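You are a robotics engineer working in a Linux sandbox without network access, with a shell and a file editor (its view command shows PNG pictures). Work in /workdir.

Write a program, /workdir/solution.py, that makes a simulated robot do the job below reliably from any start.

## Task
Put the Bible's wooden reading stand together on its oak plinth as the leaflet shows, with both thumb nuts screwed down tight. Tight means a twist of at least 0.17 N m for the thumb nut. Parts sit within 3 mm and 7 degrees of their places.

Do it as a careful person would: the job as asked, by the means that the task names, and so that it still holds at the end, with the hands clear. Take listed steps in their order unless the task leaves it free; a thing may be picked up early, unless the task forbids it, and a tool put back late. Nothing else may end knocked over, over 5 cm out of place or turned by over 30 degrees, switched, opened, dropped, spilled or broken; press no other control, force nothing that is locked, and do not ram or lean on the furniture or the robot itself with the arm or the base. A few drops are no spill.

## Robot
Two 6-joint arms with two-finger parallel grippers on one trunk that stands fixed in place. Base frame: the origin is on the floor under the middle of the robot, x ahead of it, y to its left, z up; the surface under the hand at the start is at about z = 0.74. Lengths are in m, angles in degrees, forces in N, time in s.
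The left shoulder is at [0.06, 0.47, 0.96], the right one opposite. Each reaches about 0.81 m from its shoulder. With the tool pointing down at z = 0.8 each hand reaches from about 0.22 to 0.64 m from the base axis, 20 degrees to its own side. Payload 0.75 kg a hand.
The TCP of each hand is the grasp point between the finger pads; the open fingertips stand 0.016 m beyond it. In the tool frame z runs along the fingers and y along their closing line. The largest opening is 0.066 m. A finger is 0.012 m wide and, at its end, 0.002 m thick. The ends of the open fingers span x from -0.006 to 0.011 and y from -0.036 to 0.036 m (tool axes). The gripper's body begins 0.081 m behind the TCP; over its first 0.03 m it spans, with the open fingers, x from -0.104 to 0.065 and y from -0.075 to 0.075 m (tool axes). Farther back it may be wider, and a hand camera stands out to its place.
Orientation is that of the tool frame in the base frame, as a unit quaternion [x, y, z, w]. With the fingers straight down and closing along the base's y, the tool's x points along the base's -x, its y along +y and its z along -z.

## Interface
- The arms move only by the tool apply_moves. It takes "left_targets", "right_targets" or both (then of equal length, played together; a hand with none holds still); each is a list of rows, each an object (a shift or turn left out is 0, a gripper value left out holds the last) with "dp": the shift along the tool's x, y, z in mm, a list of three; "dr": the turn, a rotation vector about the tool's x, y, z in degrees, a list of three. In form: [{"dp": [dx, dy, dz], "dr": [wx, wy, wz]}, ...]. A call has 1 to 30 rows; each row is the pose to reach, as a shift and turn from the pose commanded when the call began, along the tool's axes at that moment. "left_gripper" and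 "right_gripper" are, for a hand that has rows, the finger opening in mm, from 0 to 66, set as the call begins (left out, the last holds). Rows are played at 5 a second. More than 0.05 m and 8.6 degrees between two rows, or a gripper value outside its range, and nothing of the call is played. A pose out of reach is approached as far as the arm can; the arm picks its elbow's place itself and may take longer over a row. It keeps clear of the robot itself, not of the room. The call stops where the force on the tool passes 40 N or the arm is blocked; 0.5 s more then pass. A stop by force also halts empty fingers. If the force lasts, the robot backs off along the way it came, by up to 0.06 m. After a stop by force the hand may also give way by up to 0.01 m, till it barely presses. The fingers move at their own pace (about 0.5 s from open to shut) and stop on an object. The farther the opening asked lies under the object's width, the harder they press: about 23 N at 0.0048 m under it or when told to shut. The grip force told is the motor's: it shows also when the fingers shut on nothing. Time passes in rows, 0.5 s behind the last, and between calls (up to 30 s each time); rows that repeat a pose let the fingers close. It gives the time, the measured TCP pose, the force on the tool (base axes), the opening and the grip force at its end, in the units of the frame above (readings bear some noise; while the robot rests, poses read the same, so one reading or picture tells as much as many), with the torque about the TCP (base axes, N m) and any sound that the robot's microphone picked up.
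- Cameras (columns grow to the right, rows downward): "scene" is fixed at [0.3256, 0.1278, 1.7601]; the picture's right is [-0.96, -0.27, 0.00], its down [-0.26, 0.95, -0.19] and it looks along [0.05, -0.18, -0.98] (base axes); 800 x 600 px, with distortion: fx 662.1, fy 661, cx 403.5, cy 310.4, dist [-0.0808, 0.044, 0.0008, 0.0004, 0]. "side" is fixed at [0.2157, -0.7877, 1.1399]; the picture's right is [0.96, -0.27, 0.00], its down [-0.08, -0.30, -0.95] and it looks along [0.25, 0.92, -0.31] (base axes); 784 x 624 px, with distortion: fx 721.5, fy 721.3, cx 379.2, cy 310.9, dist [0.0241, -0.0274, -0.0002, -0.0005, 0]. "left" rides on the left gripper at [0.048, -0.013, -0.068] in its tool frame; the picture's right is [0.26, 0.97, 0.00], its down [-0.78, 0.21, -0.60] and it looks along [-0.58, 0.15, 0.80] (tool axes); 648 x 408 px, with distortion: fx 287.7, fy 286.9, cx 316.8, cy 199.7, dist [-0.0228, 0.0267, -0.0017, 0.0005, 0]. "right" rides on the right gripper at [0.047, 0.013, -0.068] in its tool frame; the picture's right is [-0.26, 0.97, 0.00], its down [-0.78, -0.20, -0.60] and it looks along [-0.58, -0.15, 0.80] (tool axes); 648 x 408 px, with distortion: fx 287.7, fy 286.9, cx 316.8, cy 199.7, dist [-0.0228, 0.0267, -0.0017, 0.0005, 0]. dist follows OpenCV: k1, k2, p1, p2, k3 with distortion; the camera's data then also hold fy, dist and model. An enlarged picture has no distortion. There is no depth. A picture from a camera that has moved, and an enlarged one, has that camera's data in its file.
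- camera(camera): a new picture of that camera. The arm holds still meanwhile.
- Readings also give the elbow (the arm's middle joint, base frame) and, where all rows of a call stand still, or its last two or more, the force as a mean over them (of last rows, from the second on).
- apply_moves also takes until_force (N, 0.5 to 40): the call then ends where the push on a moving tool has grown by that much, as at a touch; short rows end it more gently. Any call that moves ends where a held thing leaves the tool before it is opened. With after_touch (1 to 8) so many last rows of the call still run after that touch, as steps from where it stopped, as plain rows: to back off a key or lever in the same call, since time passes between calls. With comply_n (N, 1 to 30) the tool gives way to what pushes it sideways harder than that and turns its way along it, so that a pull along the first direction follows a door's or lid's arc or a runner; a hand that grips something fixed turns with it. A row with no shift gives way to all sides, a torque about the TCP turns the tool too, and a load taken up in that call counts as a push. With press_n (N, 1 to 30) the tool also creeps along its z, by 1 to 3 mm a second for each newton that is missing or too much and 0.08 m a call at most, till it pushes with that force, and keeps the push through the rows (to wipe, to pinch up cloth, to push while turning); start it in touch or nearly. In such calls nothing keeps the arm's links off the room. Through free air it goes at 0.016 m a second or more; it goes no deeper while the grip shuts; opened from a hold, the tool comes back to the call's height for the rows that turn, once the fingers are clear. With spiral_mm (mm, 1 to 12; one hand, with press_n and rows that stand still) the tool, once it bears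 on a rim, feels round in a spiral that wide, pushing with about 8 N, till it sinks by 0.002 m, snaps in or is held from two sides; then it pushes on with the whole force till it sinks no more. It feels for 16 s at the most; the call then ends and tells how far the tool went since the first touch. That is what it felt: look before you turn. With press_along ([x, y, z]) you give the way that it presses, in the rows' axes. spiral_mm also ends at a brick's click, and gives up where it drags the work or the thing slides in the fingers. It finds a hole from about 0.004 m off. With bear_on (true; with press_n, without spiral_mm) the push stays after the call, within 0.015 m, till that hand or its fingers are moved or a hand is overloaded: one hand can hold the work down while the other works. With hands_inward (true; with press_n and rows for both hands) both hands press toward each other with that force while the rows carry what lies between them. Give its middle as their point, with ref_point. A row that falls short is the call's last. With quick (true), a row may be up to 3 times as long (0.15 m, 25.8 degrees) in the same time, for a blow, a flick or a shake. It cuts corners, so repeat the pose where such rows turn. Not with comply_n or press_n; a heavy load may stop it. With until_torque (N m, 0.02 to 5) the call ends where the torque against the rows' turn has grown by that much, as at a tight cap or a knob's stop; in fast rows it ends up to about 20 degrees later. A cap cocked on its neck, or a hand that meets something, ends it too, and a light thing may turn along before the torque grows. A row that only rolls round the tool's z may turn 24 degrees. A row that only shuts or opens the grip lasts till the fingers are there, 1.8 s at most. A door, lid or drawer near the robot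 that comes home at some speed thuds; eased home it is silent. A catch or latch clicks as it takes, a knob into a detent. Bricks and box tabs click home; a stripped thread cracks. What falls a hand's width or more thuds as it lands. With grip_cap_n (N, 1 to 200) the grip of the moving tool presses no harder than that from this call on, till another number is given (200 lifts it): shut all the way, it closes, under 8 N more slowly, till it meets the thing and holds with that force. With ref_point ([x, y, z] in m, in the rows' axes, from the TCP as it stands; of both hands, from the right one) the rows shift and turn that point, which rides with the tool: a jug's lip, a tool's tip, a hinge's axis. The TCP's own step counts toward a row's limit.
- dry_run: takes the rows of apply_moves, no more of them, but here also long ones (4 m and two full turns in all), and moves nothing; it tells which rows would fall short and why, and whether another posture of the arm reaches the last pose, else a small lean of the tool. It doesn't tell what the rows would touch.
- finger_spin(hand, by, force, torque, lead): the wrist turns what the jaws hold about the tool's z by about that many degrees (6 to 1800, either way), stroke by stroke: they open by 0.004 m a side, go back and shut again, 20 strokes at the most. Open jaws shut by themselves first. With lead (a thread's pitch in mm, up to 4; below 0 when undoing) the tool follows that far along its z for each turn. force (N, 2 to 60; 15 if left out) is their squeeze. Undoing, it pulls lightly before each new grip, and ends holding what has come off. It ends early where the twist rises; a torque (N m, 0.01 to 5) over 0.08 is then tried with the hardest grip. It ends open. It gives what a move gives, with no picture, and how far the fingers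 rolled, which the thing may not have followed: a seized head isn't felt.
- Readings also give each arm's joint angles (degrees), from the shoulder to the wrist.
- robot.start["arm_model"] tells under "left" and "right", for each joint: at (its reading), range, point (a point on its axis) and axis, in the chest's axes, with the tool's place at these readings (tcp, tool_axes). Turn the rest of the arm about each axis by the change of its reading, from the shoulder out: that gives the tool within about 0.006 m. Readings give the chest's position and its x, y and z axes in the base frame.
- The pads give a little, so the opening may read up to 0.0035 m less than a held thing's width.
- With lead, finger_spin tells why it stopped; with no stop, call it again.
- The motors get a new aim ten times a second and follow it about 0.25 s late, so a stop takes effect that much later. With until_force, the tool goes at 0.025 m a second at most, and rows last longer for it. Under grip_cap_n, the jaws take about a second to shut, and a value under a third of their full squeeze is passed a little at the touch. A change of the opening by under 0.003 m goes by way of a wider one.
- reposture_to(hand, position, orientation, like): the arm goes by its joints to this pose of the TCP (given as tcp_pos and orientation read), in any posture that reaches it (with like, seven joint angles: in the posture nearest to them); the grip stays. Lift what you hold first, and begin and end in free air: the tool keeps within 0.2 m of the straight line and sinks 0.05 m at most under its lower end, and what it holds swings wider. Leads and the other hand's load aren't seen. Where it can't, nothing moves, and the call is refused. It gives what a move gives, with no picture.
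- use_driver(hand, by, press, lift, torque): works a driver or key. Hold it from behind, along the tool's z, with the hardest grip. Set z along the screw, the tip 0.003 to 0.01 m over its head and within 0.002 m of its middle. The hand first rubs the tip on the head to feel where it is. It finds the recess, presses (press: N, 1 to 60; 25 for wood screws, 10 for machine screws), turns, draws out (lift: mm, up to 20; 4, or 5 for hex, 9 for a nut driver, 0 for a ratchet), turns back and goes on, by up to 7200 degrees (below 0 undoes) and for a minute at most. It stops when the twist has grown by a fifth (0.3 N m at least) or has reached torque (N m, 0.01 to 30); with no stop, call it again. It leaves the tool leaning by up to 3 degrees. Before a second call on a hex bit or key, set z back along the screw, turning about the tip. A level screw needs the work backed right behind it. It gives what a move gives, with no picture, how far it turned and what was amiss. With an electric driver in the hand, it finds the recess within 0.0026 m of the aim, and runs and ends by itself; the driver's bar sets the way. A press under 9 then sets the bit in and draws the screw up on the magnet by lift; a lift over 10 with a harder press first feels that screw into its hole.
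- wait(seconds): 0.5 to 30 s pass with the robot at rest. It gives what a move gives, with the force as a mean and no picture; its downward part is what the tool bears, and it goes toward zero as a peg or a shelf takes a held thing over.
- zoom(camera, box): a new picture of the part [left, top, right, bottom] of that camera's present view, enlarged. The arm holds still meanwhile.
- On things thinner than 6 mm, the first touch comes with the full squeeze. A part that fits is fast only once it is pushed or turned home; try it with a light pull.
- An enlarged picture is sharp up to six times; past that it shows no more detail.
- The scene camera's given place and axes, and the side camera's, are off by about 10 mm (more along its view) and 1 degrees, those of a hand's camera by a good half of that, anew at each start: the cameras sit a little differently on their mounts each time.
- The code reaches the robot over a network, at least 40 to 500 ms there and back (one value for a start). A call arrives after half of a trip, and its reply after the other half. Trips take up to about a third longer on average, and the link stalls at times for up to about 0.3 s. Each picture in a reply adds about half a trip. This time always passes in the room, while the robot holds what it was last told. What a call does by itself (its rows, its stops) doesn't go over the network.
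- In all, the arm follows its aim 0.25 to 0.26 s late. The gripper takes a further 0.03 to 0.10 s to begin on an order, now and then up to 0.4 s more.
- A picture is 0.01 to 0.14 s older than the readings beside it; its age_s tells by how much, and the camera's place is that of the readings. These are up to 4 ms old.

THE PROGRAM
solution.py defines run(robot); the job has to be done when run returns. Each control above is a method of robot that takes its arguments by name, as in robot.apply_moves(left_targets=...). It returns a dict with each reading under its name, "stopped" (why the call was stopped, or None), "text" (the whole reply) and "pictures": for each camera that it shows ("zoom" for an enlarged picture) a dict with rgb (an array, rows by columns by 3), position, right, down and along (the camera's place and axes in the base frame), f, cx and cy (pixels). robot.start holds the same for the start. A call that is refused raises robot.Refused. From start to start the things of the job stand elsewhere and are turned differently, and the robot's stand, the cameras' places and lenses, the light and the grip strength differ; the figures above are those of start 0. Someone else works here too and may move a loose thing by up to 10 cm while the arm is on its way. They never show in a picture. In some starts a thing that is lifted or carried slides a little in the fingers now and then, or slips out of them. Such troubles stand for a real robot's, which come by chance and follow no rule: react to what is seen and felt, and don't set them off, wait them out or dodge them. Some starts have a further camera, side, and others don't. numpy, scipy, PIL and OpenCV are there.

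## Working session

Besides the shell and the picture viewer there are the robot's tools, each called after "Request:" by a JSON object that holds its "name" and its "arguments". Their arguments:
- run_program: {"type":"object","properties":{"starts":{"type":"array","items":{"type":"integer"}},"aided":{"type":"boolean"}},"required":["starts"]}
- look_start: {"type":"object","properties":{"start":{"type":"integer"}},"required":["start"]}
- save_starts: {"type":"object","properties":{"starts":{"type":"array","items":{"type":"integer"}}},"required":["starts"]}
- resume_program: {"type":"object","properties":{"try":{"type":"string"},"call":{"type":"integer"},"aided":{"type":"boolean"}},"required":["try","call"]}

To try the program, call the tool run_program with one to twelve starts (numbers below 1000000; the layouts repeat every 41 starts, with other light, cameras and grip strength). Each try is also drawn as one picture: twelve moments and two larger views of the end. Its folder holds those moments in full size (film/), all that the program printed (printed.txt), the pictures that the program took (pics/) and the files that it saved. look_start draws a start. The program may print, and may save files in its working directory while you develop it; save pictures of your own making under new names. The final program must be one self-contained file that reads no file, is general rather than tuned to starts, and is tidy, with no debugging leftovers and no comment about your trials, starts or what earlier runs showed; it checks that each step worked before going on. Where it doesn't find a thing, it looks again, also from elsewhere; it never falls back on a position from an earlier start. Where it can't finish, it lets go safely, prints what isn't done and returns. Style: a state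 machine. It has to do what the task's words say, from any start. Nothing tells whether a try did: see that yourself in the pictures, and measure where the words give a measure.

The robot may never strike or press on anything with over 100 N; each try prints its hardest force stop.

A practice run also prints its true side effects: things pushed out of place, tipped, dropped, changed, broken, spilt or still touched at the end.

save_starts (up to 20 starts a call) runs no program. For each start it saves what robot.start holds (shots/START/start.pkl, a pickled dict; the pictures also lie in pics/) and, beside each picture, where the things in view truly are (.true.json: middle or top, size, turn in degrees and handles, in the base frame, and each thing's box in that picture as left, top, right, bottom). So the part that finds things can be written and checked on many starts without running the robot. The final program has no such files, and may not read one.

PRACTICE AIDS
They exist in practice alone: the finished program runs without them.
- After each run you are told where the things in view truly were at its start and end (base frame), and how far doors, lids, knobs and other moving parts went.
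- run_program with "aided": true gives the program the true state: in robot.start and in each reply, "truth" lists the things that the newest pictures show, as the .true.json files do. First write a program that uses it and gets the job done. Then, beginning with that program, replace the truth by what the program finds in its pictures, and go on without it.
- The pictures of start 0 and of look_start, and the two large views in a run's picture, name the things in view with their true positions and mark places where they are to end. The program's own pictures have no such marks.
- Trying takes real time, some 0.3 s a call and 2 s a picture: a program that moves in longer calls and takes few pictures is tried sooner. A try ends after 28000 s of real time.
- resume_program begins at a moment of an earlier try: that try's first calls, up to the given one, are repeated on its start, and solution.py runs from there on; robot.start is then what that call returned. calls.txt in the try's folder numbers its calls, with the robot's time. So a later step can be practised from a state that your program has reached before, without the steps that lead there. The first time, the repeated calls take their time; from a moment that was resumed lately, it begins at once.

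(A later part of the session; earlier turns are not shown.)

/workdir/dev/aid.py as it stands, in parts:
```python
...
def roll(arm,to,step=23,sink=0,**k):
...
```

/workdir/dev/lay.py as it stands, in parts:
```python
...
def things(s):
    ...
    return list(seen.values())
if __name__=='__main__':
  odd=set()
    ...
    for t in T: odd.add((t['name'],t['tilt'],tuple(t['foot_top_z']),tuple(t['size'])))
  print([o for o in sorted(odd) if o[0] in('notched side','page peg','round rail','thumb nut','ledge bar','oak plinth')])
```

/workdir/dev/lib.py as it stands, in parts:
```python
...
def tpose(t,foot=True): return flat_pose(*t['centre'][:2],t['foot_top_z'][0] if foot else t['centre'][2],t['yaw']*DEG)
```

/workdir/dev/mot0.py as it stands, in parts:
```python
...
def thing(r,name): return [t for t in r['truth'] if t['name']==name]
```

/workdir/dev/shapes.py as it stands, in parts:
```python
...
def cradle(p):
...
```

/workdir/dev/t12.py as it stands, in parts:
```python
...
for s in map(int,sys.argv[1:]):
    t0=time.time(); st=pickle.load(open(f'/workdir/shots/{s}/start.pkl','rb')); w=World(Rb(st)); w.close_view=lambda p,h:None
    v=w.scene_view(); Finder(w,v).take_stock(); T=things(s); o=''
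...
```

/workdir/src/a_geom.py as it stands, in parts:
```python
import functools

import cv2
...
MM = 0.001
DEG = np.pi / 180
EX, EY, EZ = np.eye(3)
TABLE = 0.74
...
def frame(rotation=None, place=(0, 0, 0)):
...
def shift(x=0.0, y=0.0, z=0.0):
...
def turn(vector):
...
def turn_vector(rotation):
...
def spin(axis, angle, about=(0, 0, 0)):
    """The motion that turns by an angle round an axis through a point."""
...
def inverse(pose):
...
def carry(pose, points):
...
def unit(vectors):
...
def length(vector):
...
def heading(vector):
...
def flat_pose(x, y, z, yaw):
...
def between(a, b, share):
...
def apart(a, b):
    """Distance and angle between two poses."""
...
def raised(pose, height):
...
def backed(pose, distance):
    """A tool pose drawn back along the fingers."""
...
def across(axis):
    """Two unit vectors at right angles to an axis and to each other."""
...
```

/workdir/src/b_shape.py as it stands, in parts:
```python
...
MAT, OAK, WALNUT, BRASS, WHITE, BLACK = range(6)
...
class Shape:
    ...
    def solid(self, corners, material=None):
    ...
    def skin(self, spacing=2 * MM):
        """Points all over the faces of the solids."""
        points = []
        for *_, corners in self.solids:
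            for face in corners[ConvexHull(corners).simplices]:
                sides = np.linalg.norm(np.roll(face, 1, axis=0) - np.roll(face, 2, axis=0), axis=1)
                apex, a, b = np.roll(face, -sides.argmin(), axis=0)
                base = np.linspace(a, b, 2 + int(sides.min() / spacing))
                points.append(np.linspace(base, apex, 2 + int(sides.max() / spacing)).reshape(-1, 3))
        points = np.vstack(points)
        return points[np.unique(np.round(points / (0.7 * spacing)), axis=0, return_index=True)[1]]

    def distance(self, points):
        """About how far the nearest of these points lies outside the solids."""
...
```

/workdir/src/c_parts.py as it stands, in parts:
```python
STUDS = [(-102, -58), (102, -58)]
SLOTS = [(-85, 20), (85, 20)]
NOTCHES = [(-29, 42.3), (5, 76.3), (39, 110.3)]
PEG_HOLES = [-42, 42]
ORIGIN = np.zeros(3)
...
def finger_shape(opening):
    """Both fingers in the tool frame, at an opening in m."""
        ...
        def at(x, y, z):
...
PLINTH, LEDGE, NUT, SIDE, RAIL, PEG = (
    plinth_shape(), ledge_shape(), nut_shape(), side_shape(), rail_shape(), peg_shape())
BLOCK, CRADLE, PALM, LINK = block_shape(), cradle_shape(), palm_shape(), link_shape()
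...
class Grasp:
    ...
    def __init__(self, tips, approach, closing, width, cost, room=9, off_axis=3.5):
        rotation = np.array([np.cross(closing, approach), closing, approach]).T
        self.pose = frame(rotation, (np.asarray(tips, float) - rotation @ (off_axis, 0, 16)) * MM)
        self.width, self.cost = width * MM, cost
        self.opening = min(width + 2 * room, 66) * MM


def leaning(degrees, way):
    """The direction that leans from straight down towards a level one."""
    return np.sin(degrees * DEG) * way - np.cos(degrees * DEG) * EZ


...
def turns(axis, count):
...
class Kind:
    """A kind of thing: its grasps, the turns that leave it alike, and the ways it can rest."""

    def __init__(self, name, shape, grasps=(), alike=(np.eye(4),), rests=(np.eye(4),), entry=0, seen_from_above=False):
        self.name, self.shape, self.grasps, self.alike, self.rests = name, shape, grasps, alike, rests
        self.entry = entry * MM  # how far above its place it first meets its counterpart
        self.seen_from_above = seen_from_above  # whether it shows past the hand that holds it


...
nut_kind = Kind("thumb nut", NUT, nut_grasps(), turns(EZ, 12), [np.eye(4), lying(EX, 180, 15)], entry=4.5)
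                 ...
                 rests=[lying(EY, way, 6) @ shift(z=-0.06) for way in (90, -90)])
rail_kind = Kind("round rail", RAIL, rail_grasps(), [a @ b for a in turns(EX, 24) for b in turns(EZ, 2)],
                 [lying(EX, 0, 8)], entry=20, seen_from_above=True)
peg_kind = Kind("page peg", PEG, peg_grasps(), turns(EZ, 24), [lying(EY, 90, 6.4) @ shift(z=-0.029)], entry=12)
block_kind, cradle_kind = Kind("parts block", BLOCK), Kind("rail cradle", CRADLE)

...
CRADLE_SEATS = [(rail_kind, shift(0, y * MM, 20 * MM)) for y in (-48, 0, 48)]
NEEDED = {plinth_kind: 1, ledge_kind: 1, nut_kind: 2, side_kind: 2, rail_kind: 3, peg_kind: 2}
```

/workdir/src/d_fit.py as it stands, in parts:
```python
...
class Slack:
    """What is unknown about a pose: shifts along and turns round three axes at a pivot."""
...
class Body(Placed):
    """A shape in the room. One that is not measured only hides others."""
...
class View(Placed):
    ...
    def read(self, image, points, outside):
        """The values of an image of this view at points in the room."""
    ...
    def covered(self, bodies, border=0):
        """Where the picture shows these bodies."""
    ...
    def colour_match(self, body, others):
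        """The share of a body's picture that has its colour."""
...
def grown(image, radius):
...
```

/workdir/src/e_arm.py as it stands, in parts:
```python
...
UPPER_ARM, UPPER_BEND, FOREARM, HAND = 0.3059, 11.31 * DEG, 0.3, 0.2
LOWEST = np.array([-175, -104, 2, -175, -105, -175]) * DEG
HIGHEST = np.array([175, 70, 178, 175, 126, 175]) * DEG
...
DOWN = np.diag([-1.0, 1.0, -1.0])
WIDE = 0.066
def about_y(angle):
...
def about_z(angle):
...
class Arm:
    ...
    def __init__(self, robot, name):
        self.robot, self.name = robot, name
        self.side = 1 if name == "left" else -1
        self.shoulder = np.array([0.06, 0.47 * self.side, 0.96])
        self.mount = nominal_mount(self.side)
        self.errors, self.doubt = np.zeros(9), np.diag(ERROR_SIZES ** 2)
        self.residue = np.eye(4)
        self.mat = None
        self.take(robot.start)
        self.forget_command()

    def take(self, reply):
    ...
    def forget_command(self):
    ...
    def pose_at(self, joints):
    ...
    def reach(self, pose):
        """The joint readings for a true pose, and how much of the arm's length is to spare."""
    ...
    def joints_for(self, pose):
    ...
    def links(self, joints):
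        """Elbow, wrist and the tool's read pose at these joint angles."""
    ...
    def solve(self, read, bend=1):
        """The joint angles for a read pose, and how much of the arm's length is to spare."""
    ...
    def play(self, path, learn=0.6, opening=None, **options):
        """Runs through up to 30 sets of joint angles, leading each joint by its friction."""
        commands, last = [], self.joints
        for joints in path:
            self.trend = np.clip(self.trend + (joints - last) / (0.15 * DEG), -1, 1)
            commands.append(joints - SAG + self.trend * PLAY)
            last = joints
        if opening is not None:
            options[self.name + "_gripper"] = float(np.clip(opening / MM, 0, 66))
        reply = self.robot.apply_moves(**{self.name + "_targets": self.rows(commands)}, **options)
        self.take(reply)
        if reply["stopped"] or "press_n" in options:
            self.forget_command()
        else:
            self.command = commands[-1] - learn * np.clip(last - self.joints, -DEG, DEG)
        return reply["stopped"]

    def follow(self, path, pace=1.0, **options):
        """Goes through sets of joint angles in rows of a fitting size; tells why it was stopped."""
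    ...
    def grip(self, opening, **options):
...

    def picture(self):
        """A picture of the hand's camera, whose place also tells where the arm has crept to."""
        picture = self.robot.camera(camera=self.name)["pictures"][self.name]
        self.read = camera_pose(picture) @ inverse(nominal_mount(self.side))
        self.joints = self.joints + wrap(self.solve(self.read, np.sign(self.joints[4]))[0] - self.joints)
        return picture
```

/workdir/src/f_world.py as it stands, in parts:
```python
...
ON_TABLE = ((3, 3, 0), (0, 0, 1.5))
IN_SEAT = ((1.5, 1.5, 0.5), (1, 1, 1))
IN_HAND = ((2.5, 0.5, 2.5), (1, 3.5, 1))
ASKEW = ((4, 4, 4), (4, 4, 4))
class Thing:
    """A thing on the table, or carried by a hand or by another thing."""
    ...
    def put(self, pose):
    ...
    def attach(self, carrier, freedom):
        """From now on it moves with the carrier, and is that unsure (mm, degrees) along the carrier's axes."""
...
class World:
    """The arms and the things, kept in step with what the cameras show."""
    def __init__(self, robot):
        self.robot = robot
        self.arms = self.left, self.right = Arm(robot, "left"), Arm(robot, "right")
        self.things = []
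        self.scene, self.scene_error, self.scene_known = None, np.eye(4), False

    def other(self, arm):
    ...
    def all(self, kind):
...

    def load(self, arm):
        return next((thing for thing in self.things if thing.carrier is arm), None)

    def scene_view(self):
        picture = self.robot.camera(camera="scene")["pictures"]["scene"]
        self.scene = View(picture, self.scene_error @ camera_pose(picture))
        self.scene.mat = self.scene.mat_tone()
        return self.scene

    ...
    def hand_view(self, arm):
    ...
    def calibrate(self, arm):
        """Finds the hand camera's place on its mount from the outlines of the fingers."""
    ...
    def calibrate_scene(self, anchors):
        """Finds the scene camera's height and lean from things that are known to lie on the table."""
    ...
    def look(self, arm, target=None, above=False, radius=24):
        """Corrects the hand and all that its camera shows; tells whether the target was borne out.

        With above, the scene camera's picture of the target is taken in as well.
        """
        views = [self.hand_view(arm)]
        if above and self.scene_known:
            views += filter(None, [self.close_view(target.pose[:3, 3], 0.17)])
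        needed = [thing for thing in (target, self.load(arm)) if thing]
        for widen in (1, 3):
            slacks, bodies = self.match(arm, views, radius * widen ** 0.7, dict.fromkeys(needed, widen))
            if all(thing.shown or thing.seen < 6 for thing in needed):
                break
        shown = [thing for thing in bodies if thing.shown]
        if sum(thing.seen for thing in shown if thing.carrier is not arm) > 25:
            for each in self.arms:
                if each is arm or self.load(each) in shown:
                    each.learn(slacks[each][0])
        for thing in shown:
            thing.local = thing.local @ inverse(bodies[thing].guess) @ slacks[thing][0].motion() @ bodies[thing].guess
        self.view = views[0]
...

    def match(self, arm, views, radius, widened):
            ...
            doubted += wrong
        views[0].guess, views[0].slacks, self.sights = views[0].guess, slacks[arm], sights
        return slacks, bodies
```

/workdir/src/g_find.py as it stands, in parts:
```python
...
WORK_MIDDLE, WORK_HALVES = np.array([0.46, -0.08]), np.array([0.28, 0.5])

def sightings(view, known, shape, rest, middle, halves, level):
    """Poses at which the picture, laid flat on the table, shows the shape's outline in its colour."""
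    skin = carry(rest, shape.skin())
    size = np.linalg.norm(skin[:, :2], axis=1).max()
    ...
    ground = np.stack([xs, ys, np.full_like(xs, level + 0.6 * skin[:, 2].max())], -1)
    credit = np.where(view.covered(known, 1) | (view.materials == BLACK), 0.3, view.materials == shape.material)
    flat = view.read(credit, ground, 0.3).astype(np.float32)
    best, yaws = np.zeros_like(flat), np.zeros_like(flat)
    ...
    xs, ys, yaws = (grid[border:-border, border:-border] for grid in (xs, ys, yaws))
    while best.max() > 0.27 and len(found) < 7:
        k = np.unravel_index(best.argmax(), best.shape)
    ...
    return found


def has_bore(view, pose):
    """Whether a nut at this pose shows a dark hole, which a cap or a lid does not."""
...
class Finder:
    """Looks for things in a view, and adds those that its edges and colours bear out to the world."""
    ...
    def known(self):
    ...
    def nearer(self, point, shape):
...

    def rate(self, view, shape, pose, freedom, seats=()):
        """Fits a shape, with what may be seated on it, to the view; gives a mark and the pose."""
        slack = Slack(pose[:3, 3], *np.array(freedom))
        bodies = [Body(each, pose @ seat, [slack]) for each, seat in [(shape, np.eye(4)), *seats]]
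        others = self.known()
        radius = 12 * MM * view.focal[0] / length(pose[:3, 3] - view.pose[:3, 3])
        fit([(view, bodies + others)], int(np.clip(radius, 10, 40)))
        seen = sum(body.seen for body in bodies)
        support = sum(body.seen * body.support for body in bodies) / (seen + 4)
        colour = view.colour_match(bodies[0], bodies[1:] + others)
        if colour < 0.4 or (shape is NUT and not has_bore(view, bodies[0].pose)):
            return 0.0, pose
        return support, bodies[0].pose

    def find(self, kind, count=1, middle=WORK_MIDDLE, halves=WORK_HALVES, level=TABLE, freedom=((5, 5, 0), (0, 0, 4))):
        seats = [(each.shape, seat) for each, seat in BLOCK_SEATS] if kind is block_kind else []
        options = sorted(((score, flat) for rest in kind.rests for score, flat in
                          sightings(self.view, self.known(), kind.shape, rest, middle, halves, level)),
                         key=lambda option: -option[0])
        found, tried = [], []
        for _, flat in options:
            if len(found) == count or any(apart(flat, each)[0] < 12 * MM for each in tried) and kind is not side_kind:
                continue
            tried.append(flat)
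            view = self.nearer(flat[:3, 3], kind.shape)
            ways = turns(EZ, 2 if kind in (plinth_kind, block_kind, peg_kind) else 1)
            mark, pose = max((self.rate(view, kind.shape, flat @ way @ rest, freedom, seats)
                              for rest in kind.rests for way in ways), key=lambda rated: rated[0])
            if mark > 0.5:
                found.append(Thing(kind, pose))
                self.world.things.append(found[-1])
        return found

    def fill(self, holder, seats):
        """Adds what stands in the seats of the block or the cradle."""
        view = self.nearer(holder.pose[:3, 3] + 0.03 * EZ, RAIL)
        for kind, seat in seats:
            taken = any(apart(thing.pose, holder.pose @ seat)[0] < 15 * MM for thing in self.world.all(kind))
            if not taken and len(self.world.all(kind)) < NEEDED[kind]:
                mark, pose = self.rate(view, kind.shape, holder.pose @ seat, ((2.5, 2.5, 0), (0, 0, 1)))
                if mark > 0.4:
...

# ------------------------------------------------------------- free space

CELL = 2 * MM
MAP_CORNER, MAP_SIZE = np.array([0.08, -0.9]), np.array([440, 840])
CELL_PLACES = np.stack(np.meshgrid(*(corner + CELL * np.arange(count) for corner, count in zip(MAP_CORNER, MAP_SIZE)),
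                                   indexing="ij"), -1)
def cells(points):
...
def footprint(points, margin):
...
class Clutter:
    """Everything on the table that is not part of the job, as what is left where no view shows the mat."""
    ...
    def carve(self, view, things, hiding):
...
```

View /tmp/m.png

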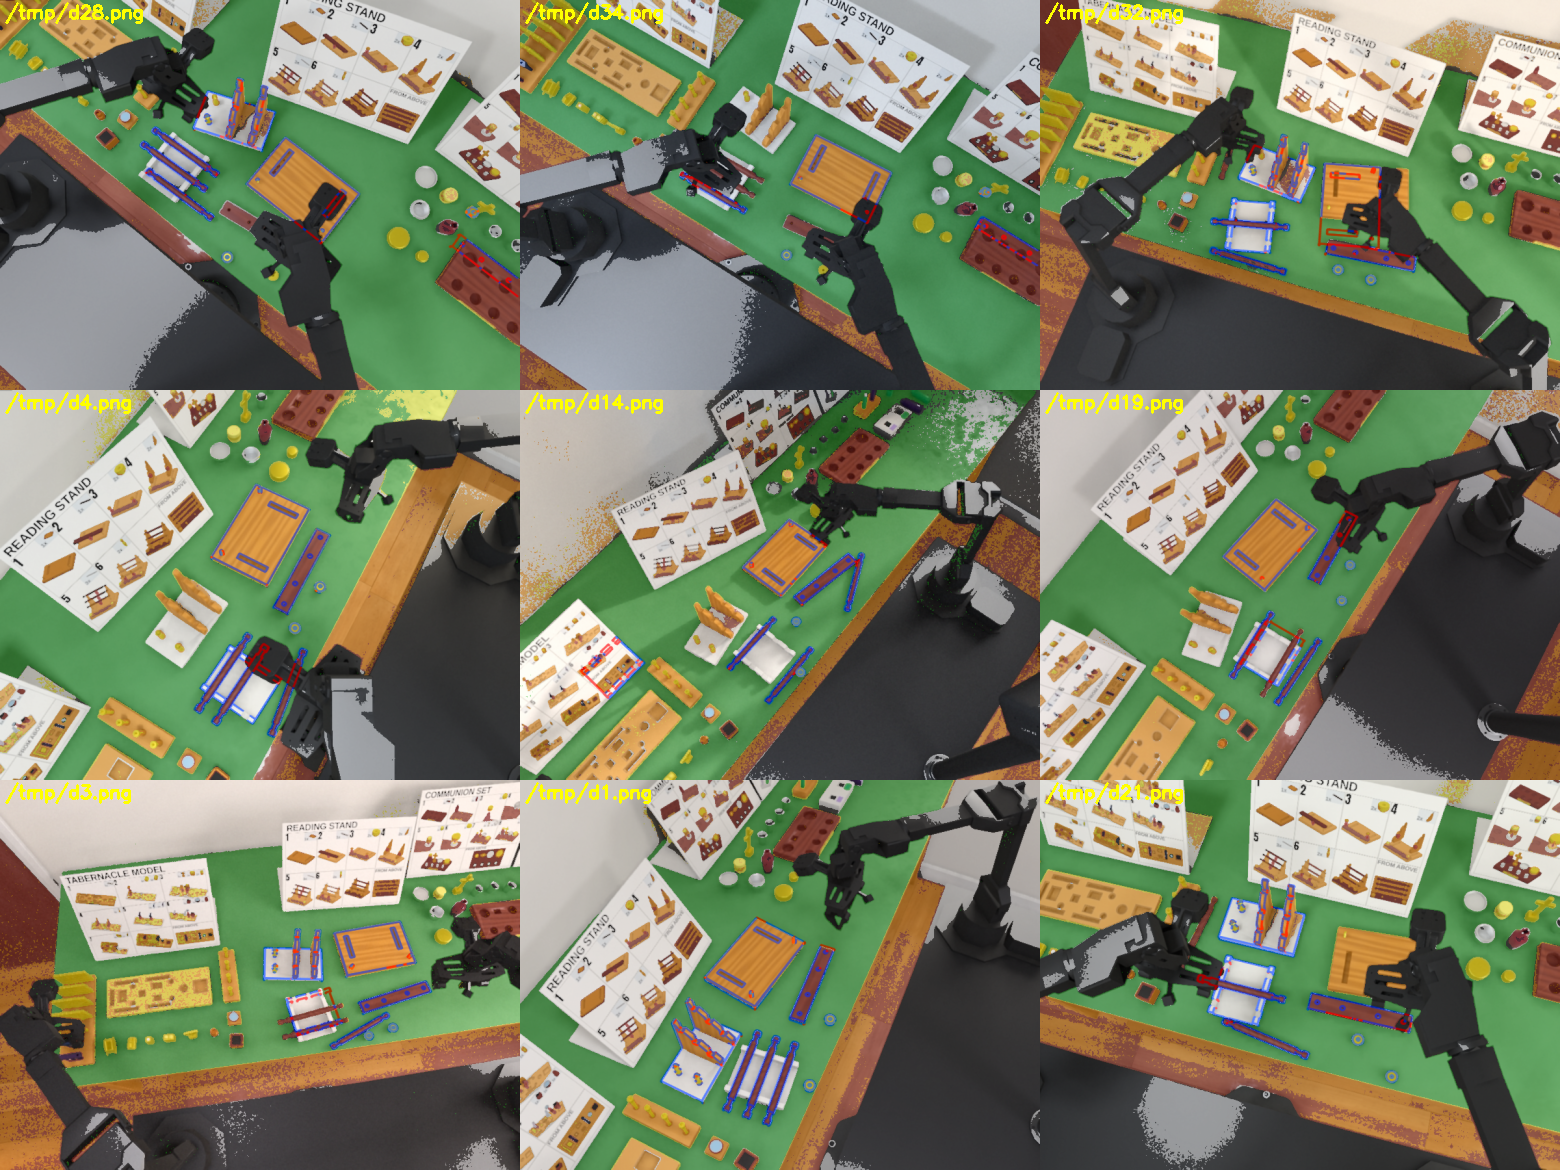

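```bash
cd /workdir; python3 - <<'E'
s=open('src/b_shape.py').read()
s=s.replace('''        return points[np.unique(np.round(points / (0.7 * spacing)), axis=0, return_index=True)[1]]
''','''        kept = np.unique(np.round(points / (0.7 * spacing)), axis=0, return_index=True)[1]
        return np.vstack([points[kept]] + [solid[-1] for solid in self.solids if len(solid[-1]) <= 12])
''')
open('src/b_shape.py','w').write(s)

s=open('src/c_parts.py').read()
s=s.replace('''    def __init__(self, name, shape, grasps=(), alike=(np.eye(4),), rests=(np.eye(4),), entry=0, seen_from_above=False):
        self.name, self.shape, self.grasps, self.alike, self.rests = name, shape, grasps, alike, rests
''','''    def __init__(self, name, shape, grasps=(), alike=(np.eye(4),), rests=(np.eye(4),), entry=0,
                 seen_from_above=False, seats=()):
        self.name, self.shape, self.grasps, self.alike, self.rests = name, shape, grasps, alike, rests
        self.seats = seats  # the kinds that it holds ready, and where
''')
a=s.index('block_kind, cradle_kind ='); b=s.index('NEEDED =')
s=s[:a]+'''block_kind = Kind("parts block", BLOCK, seats=[(side_kind, shift(x * MM, 0, 6 * MM)) for x in (65, 5)]
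                  + [(peg_kind, shift(-60 * MM, y * MM, 6 * MM)) for y in (28, -28)])
cradle_kind = Kind("rail cradle", CRADLE, seats=[(rail_kind, shift(0, y * MM, 20 * MM)) for y in (-48, 0, 48)])

'''+s[b:]+'''# The leaflet's steps: what goes where on the plinth.
STEPS = ([(ledge_kind, shift(0, STUDS[0][1] * MM, 18 * MM))]
         + [(nut_kind, shift(x * MM, y * MM, 32 * MM)) for x, y in STUDS]
         + [(side_kind, shift(x * MM, y * MM, 6 * MM)) for x, y in SLOTS]
         + [(rail_kind, shift(0, (SLOTS[0][1] + y) * MM, (z + 11) * MM)) for y, z in NOTCHES]
         + [(peg_kind, shift(x * MM, STUDS[0][1] * MM, 20 * MM)) for x in PEG_HOLES])
NUT_TRAVEL = 7.5 * MM
'''
s=s.replace('''        self.opening = min(width + 2 * room, 66) * MM
''','''        self.opening = min(width + 2 * room, 66) * MM

    def moved_to(self, pose):
        grasp = copy.copy(self)
        grasp.pose, grasp.cost = pose, 0.0
        return grasp
''')
open('src/c_parts.py','w').write(s)
s=open('src/a_geom.py').read()
s=s.replace('import functools\n','import copy\nimport functools\nimport itertools\nfrom collections import namedtuple\n')
open('src/a_geom.py','w').write(s)

s=open('src/e_arm.py').read()
s=s.replace('''    def picture(self):''','''    def roll(self, angle, sink=0.0, **options):
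        """Turns the last joint alone to an angle while sinking along the fingers; tells why it was stopped."""
        twist = -self.side * (angle - self.command[5])
        count = max(1, int(np.ceil(abs(twist) / (23 * DEG))))
        rows = [{"dp": [0, 0, sink / MM * k / count], "dr": [0, 0, twist / DEG * k / count]} for k in range(1, count + 1)]
        reply = self.robot.apply_moves(**{self.name + "_targets": rows}, **options)
        self.take(reply)
        if reply["stopped"]:
            self.forget_command()
        else:
            self.command = np.r_[self.solve(self.links(self.command)[2] @ shift(z=sink))[0][:5], angle]
        return reply["stopped"]

    def feel_in(self, newtons, millimetres):
        """Presses straight down and feels round in a spiral till the load sinks in."""
        self.take(self.robot.apply_moves(**{self.name + "_targets": [{}, {}]}, press_n=newtons, spiral_mm=millimetres,
                                         press_along=(-self.pose[2, :3]).tolist()))
        self.forget_command()

    @property
    def twist(self):
        """The torque with which the hand turns something clockwise round its fingers."""
        return -float(self.read[:3, 2] @ self.reply[self.name + "_wrist_torque"])

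    def picture(self):''')
s=s.replace('''        if reply["stopped"] or "press_n" in options:''','''        if reply["stopped"]:''')
s=s.replace('''        self.mat = None
''','''        self.mat, self.grasp = None, None
        self.rest = frame(DOWN, (0.32, 0.58 * self.side, 1.03))
''')
open('src/e_arm.py','w').write(s)

s=open('src/f_world.py').read()
s=s.replace('''        views[0].guess, views[0].slacks, self.sights = views[0].guess, slacks[arm], sights
''','''        self.sights = sights
''')
s=s.replace('''        views = [self.hand_view(arm)]
''','''        views = [self.hand_view(arm) if arm else self.scene_view()]
''').replace('''        needed = [thing for thing in (target, self.load(arm)) if thing]''','''        needed = [thing for thing in (target, arm and self.load(arm)) if thing]''')
s=s.replace('''        """Corrects the hand and all that its camera shows; tells whether the target was borne out.

        With above, the scene camera's picture of the target is taken in as well.
''','''        """Corrects the hand and all that its camera shows; tells whether the target was borne out.

        With above, the scene camera's picture of the target is taken in too; with no arm, that camera alone.
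''')
s=s.replace("if sum(thing.seen for thing in shown if thing.carrier is not arm) > 25:","if arm and sum(thing.seen for thing in shown if thing.carrier is not arm) > 25:")
s=s.replace('''        self.things = []
''','''        self.things, self.clutter = [], Clutter()
''')
s=s.replace('''    def scene_view(self):''','''    def riders(self, holder):
        return [thing for thing in self.things if thing.carrier is holder]

    def scene_view(self):''')
open('src/f_world.py','w').write(s)

s=open('src/g_find.py').read()
s=s.replace('''def sightings(view, known, shape, rest, middle, halves, level):
    """Poses at which the picture, laid flat on the table, shows the shape's outline in its colour."""
    skin = carry(rest, shape.skin())''','''def sightings(view, known, shape, rest, load, middle, halves, level):
    """Poses at which the picture, laid flat on the table, shows the shape's outline in its colour."""
    skin = carry(rest, shape.skin())''')
s=s.replace('''    credit = np.where(view.covered(known, 1) | (view.materials == BLACK), 0.3, view.materials == shape.material)
''','''    credit = np.select([view.covered(known, 1) | (view.materials == BLACK), view.materials == shape.material,
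                        np.isin(view.materials, [each.material for each in load])], [0.3, 1.0, 0.55], 0.0)
''').replace("best.max() > 0.27 and len(found) < 7","best.max() > 0.33 and len(found) < 6")
a=s.index('    def rate(self'); b=s.index('# ------------------------------------------------------------- free space')
s=s[:a]+'''    def rate(self, view, shape, pose, freedom, seats=()):
        """Fits a shape to the view, with what its seats seem to hold; gives a mark and the pose."""
        slack, others = Slack(pose[:3, 3], *np.array(freedom)), self.known()
        seated = [Body(each, pose @ seat, [slack], margin=0) for each, seat in seats]
        bodies = [Body(shape, pose, [slack])] + [body for body in seated if view.colour_match(body, others) > 0.25]
        radius = 12 * MM * view.focal[0] / length(pose[:3, 3] - view.pose[:3, 3])
        fit([(view, bodies + others)], int(np.clip(radius, 10, 40)))
        support = sum(body.seen * body.support for body in bodies) / (sum(body.seen for body in bodies) + 4)
        colour = view.colour_match(bodies[0], bodies[1:] + others)
        if colour < 0.4 or (shape is NUT and not has_bore(view, bodies[0].pose)):
            return 0.0, pose
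        return support + 0.04 * sum(body.support > 0.5 for body in bodies[1:]), bodies[0].pose

    def find(self, kind, seats=(), middle=WORK_MIDDLE, halves=WORK_HALVES, level=TABLE, freedom=((5, 5, 0), (0, 0, 4))):
        """The poses at which the view shows things of a kind that are not known yet, the likeliest first."""
        options = [option for rest in kind.rests for option in sightings(
            self.view, self.known(), kind.shape, rest, [each for each, _ in seats], middle, halves, level)]
        ways = {plinth_kind: turns(EZ, 2), block_kind: turns(EZ, 2), peg_kind: turns(EZ, 2),
                cradle_kind: turns(EZ, 4)[:2]}.get(kind, [np.eye(4)])
        tried = []
        for _, flat in sorted(options, key=lambda option: 0.5 * length(option[1][:2, 3] - middle) - option[0]):
            if any(distance < 12 * MM and angle < 10 * DEG for distance, angle in (apart(flat, each) for each in tried)):
                continue
            tried.append(flat)
            view = self.nearer(flat[:3, 3], kind.shape)
            mark, pose = max((self.rate(view, kind.shape, flat @ way @ rest, freedom, seats)
                              for rest in kind.rests for way in ways), key=lambda rated: rated[0])
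            if mark > 0.56:
                yield pose

    def fill(self, holder):
        """Adds what stands in the seats of the block or the cradle."""
        world, view = self.world, self.nearer(holder.pose[:3, 3] + 0.03 * EZ, RAIL)
        for kind, seat in holder.kind.seats:
            taken = any(apart(thing.pose, holder.pose @ seat)[0] < 15 * MM for thing in world.all(kind))
            if world.missing(kind) and not taken:
                mark, pose = self.rate(view, kind.shape, holder.pose @ seat, ((2.5, 2.5, 0), (0, 0, 1)))
                if mark > 0.4:
                    world.add(kind, pose).attach(holder, IN_SEAT)

    def take_stock(self):
        """Finds all that is still missing, as far as this view shows it."""
        world = self.world
        for kind in (plinth_kind, block_kind, cradle_kind):
            if not world.all(kind):
                for pose in itertools.islice(self.find(kind, [(each.shape, seat) for each, seat in kind.seats]), 1):
                    world.add(kind, pose)
            for holder in world.all(kind):
                if any(world.missing(each) for each, _ in kind.seats):
                    self.fill(holder)
        for kind in NEEDED:
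            if kind is not plinth_kind:
                for pose in itertools.islice(self.find(kind), world.missing(kind)):
                    world.add(kind, pose)


'''+s[b:]
open('src/g_find.py','w').write(s)
s=open('src/f_world.py').read()
s=s.replace('''    def load(self, arm):''','''    def missing(self, kind):
        return max(0, NEEDED[kind] - len(self.all(kind)))

    def add(self, kind, pose):
        self.things.append(Thing(kind, pose))
        return self.things[-1]

    def load(self, arm):''')
open('src/f_world.py','w').write(s)
E
cat > src/h_plan.py <<'E'


# ---------------------------------------------------------------- planning

FINE, NEAR, ROOMY = 3 * MM, 8 * MM, 20 * MM
# One way to have a part in a hand; the tool's pose in the part's frame is way @ grasp.pose.
Hold = namedtuple("Hold", "cost arm grasp way")
# A hold, and what follows it: the goal's pose for the part, or the part's pose in the air and the next hold.
Plan = namedtuple("Plan", "cost hold pose taker")


def hand_points(opening):
    return np.vstack([finger_shape(opening).skin(6 * MM), PALM.skin(12 * MM)])


class Room:
    """The height of all that a hand has to keep clear of, with three widths of margin."""

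    def __init__(self, world, without=(), hands=()):
        self.heights = world.clutter.heights.copy()
        clouds = [thing.points() for thing in world.things
                  if thing not in without and (thing.carrier in hands or not isinstance(thing.carrier, Arm))]
        for points in clouds + [carry(arm.pose, hand_points(arm.opening)) for arm in hands]:
            np.maximum.at(self.heights, cells(points), points[:, 2] - TABLE)
        self.tops = {margin: TABLE + grown(self.heights, round(margin / CELL)) for margin in (FINE, NEAR, ROOMY)}

    def gap(self, points, margin):
        return float(np.min(points[:, 2] - self.tops[margin][cells(points)]))

    def roomy(self, pose, points):
        return self.gap(carry(pose, points), ROOMY) > ROOMY

    def crowding(self, pose, opening):
        """A cost for how near an open hand comes to things on its way in to a pose; infinite where it touches."""
        fingers, palm = finger_shape(opening).skin(6 * MM), PALM.skin(12 * MM)
        for back in (0, 0.02, 0.05):
            there = backed(pose, back)
            if self.gap(carry(there, fingers), FINE) < 1.2 * MM or self.gap(carry(there, palm), NEAR) < NEAR:
                return np.inf
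        return float(np.clip(1 - self.gap(carry(pose, palm), ROOMY) / ROOMY, 0, 1.5))


def strain(arm, *poses):
    """A cost for how near these poses take an arm to the ends of its joints; infinite beyond them."""
    cost = 0.0
    for pose in poses:
        joints, spare = arm.reach(pose)
        slack = min(np.min(joints - LOWEST), np.min(HIGHEST - joints), joints[4] - 8 * DEG)
        if spare < 7 * MM or slack < 7 * DEG:
            return np.inf
        cost = max(cost, max(0, 35 * MM - spare) / (15 * MM) + max(0, 25 * DEG - slack) / (20 * DEG))
    return cost


def holds(arm, room, kind, pose, grasps=None, facing=None):
    """The ways in which an arm can have a part at a pose, the best first; facing is what its camera should see."""
    grasps = kind.grasps if grasps is None else grasps
    tools = pose @ np.array(kind.alike)[:, None] @ np.array([grasp.pose for grasp in grasps])
    wrists = tools[..., :3, 3] - HAND * tools[..., :3, 2]
    near = np.linalg.norm(wrists - arm.shoulder, axis=-1) < UPPER_ARM + FOREARM + 0.02
    found = []
    for i, k in np.argwhere(near & (tools[..., 2, 2] < -0.4) & (np.abs(tools[..., 2, 1]) < 0.6)):
        tool, grasp = tools[i, k], grasps[k]
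        cost = strain(arm, tool, raised(tool, kind.entry + 0.025), backed(tool, 0.06))
        if cost < np.inf:
            cost += room.crowding(tool, grasp.opening) + grasp.cost + 3 * abs(tool[2, 1]) + 1 + tool[2, 2]
        if facing is not None:
            cost += 0.6 * (1 + tool[:3, 0] @ (facing - tool[:3, 3]) / max(0.08, length(facing - tool[:3, 3])))
        if cost < np.inf:
            found.append(Hold(cost, arm, grasp, kind.alike[i]))
    return sorted(found, key=lambda hold: hold.cost)


def hands_clear(giver, taker):
    """Whether two holds on one part leave both hands room, also as they open and draw back."""
    relative = inverse(giver.way @ giver.grasp.pose) @ taker.way @ taker.grasp.pose
    if relative[2, 2] > np.cos(35 * DEG) or length(carry(relative, -0.09 * EZ) + 0.09 * EZ) < 0.1:
        return False
    if PALM.distance(carry(relative, PALM.skin(12 * MM))) < 14 * MM:
        return False
    for first, second, placing in ((giver, taker, relative), (taker, giver, inverse(relative))):
        shut = finger_shape(first.grasp.width)
        for opening, back in ((second.grasp.width, 0), (second.grasp.opening, 0), (second.grasp.opening, 0.02)):
            points = carry(backed(placing, back), finger_shape(opening).skin(6 * MM))
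            if shut.distance(points) < 4 * MM or PALM.distance(points) < 12 * MM:
                return False
    return True


def meeting(room, kind, giver, taker):
    """A cost and a pose for a part in the air at which both hands can have it."""
    tools = {hold.arm.side: hold.way @ hold.grasp.pose for hold in (giver, taker)}
    leftward = unit(tools[-1][:3, 2] - tools[1][:3, 2])
    up = -tools[1][:3, 2] - tools[-1][:3, 2]
    up = unit(up) if length(up) > 0.1 else across(leftward)[0]
    local = frame(np.array([np.cross(leftward, up), leftward, up]).T, (tools[1][:3, 3] + tools[-1][:3, 3]) / 2)
    points = np.vstack([kind.shape.skin(8 * MM)] + [carry(tool, hand_points(WIDE)) for tool in tools.values()])
    options = itertools.product((0, 25, -25, 50, -50, 80, -80, 120, -120, 180), (0, 20, -20), (0, 20, -20),
                                (0.4, 0.34, 0.28), (0.88, 0.93, 0.98, 1.03))
    rated = sorted((abs(pitch) / 50 + (abs(yaw) + abs(bank)) / 40 + 6 * (0.4 - x) + 6 * (z - 0.88), pitch, yaw, bank, x, z)
                   for pitch, yaw, bank, x, z in options)
    best = np.inf, None
    for cost, pitch, yaw, bank, x, z in rated[:400]:
        if cost >= best[0]:
            break
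        pose = frame(about_z(yaw * DEG) @ about_y(-pitch * DEG) @ turn(EX * bank * DEG), (x, 0, z)) @ inverse(local)
        for hold in (giver, taker):
            tool = pose @ tools[hold.arm.side]
            cost += strain(hold.arm, tool, backed(tool, 0.1)) if cost < best[0] else 0
        if cost < best[0] and room.roomy(pose, points):
            best = cost, pose
    return best


class Router:
    """Plans how a part gets from one of several holds to its goal, through the other hand where need be."""

    def __init__(self, world, thing, goal):
        self.world, self.kind, self.goal = world, thing.kind, goal
        self.room = Room(world, without=[thing])
        self.facing = world.all(plinth_kind)[0].pose[:3, 3]

    def endings(self, arm, grasps):
        """For each grasp, the best hold with which the arm can put the part at the goal."""
        if self.kind is nut_kind:
            grasps = [grasp for grasp in grasps if grasp.pose[2, 2] < -np.cos(10 * DEG)]
        found = holds(arm, self.room, self.kind, self.goal, grasps, self.facing) if grasps else []
        return {hold.grasp: hold for hold in reversed(found)}

    def direct(self, starts):
        plans = []
        for arm in self.world.arms:
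            ends = self.endings(arm, list(dict.fromkeys(hold.grasp for hold in starts if hold.arm is arm)))
            plans += [Plan(hold.cost + ends[hold.grasp].cost, hold, ends[hold.grasp].way, None)
                      for hold in starts if hold.arm is arm and hold.grasp in ends]
        return min(plans, key=lambda plan: plan.cost, default=None)

    def passing(self, starts, takers, budget=6000):
        """The cheapest way from one of the starts to one of the takers, whose cost is that of all that follows."""
        starts = list({(hold.arm, hold.grasp): hold for hold in reversed(starts)}.values())
        pairs = sorted(((start, taker) for start in starts for taker in takers if taker.arm is not start.arm),
                       key=lambda pair: pair[0].cost + pair[1].cost)
        best = Plan(np.inf, None, None, None)
        for start, taker in pairs[:budget]:
            if start.cost + taker.cost + 1 >= best.cost:
                break
            giver = start._replace(way=np.eye(4))
            for way in self.kind.alike[::max(1, len(self.kind.alike) // 16) | 1]:
                if hands_clear(giver, taker._replace(way=way)):
                    cost, pose = meeting(self.room, self.kind, giver, taker._replace(way=way))
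                    if start.cost + taker.cost + cost < best.cost:
                        best = Plan(start.cost + taker.cost + cost, start, pose, taker._replace(way=way))
                    if cost < 1:
                        break
        return best if best.hold else None

    def plan(self, starts, passes=2):
        direct = self.direct(starts)
        if not passes or (direct and direct.cost < starts[0].cost + 6):
            return direct
        ends = sorted((hold for arm in self.world.arms for hold in self.endings(arm, self.kind.grasps).values()),
                      key=lambda hold: hold.cost)
        single = self.passing(starts, ends)
        if direct and (not single or direct.cost < single.cost + 3):
            return direct
        if single or passes < 2:
            return single
        middles = [Hold(grasp.cost, arm, grasp, np.eye(4)) for arm in self.world.arms
                   for grasp in sorted(self.kind.grasps, key=lambda grasp: grasp.cost)[::3]]
        onward = (self.passing([middle], ends, 12) for middle in middles)
        return self.passing(starts, [plan.hold._replace(cost=plan.cost) for plan in onward if plan])


def resting_place(world, thing, starts, keep_free):
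    """A plan and a free place on the table, handy for the right arm, to lay a part down at."""
    room = Room(world, without=[thing])
    free = ~grown((keep_free | ~world.clutter.floor | (room.heights > 0)).astype(np.uint8), 12).astype(bool)
    rest = max(thing.kind.rests, key=lambda rest: rest[2, :3] @ thing.pose[2, :3])
    places = CELL_PLACES[60:280:8, 60:560:8].reshape(-1, 2)
    options = []
    for arm in {hold.arm for hold in starts}:
        ranges = [np.linalg.norm(places - each.shoulder[:2], axis=1) for each in (world.right, arm)]
        costs = (40 * np.maximum(ranges[0] - 0.5, 0) + 40 * np.maximum(0.33 - ranges[0], 0)
                 + 20 * np.maximum(ranges[1] - 0.54, 0) + 2 * np.linalg.norm(places - thing.pose[:2, 3], axis=1))
        for yaw in np.arange(0, 180, 30) * DEG if thing.kind is not nut_kind else [0]:
            outline = carry(spin(EZ, yaw) @ rest, thing.shape.skin(12 * MM))[:, None, :2]
            fitting = np.flatnonzero(free[cells(places + outline)].all(1))
            options += [(costs[k], arm, flat_pose(*places[k], TABLE, yaw) @ rest)
                        for k in fitting[np.argsort(costs[fitting])[:12:3]]]
    best = np.inf, None, None
    for cost, arm, pose in sorted(options, key=lambda option: option[0])[:14]:
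        mine = [hold for hold in starts if hold.arm is arm]
        ends = holds(arm, room, thing.kind, pose, list(dict.fromkeys(hold.grasp for hold in mine))[:12])
        ends = {hold.grasp: hold for hold in reversed(ends)}
        for hold in mine:
            if hold.grasp in ends and cost + hold.cost + ends[hold.grasp].cost < best[0]:
                total = cost + hold.cost + ends[hold.grasp].cost
                best = total, Plan(total, hold, ends[hold.grasp].way, None), pose
    return best[1:]


def stretch(arm, plinth):
    """How far out an arm has to work, fingers down, on a plinth at this pose."""
    spots = [(x, y, 0) for x, y in STUDS] + [(x, y + dy, 0) for x, y in SLOTS for dy in (0, 45)]
    return np.linalg.norm(carry(plinth, np.array(spots) * MM)[:, :2] - arm.shoulder[:2], axis=1).max()


def way_of_plinth(world):
    """A hold and the poses by which to slide the plinth into the right arm's reach, and the floor that takes."""
    arm, plinth = world.right, world.all(plinth_kind)[0]
    loose = [thing for thing in world.things if thing.carrier in (None, plinth) and thing.kind in NEEDED]
    room = Room(world, without=loose)
    blocked = ~world.clutter.floor | (room.heights > 0)
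    clearance = CELL * cv2.distanceTransform((~blocked).astype(np.uint8), cv2.DIST_L2, 3)
    outline = plinth.points(10 * MM)
    outline = outline[outline[:, 2] < TABLE + 2 * MM]
    at_start = clearance[cells(outline)].min()

    def swept(corners):
        return np.vstack([np.linspace(a, b, 2 + int(length(b - a) / 0.008)) for a, b in zip(corners, corners[1:])])

    def passable(steps):
        gone = np.linalg.norm(steps, axis=1)
        return np.all(clearance[cells(outline + steps[:, None])].min(0) > np.minimum(0.02, at_start + 0.2 * gone) - 3 * MM)

    moves = [np.array([x, y, 0]) for x in np.arange(-0.28, 0.05, 0.01) for y in np.arange(-0.32, 0.1, 0.01)]
    costs = [100 * max(0, stretch(arm, shift(*move) @ plinth.pose) - 0.535) + 3 * length(move)
             + 30 * max(0, 0.035 - clearance[cells(outline + move)].min()) for move in moves]
    starts = holds(arm, room, plinth_kind, plinth.pose)
    for k in np.argsort(costs)[:300]:
        for via in (moves[k] / 2, moves[k] * (0.7, 0.2, 0), moves[k] * EX, moves[k] * EY):
            steps = swept([ORIGIN, via, moves[k]])
            if not passable(steps):
                continue
            poses = [shift(*move) @ plinth.pose for move in (via, moves[k])]
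            for hold in starts:
                tools = [shift(*step) @ plinth.pose @ hold.grasp.pose for step in steps[::4]]
                if strain(arm, *tools) + sum(room.crowding(tool, hold.grasp.opening) for tool in tools) < np.inf:
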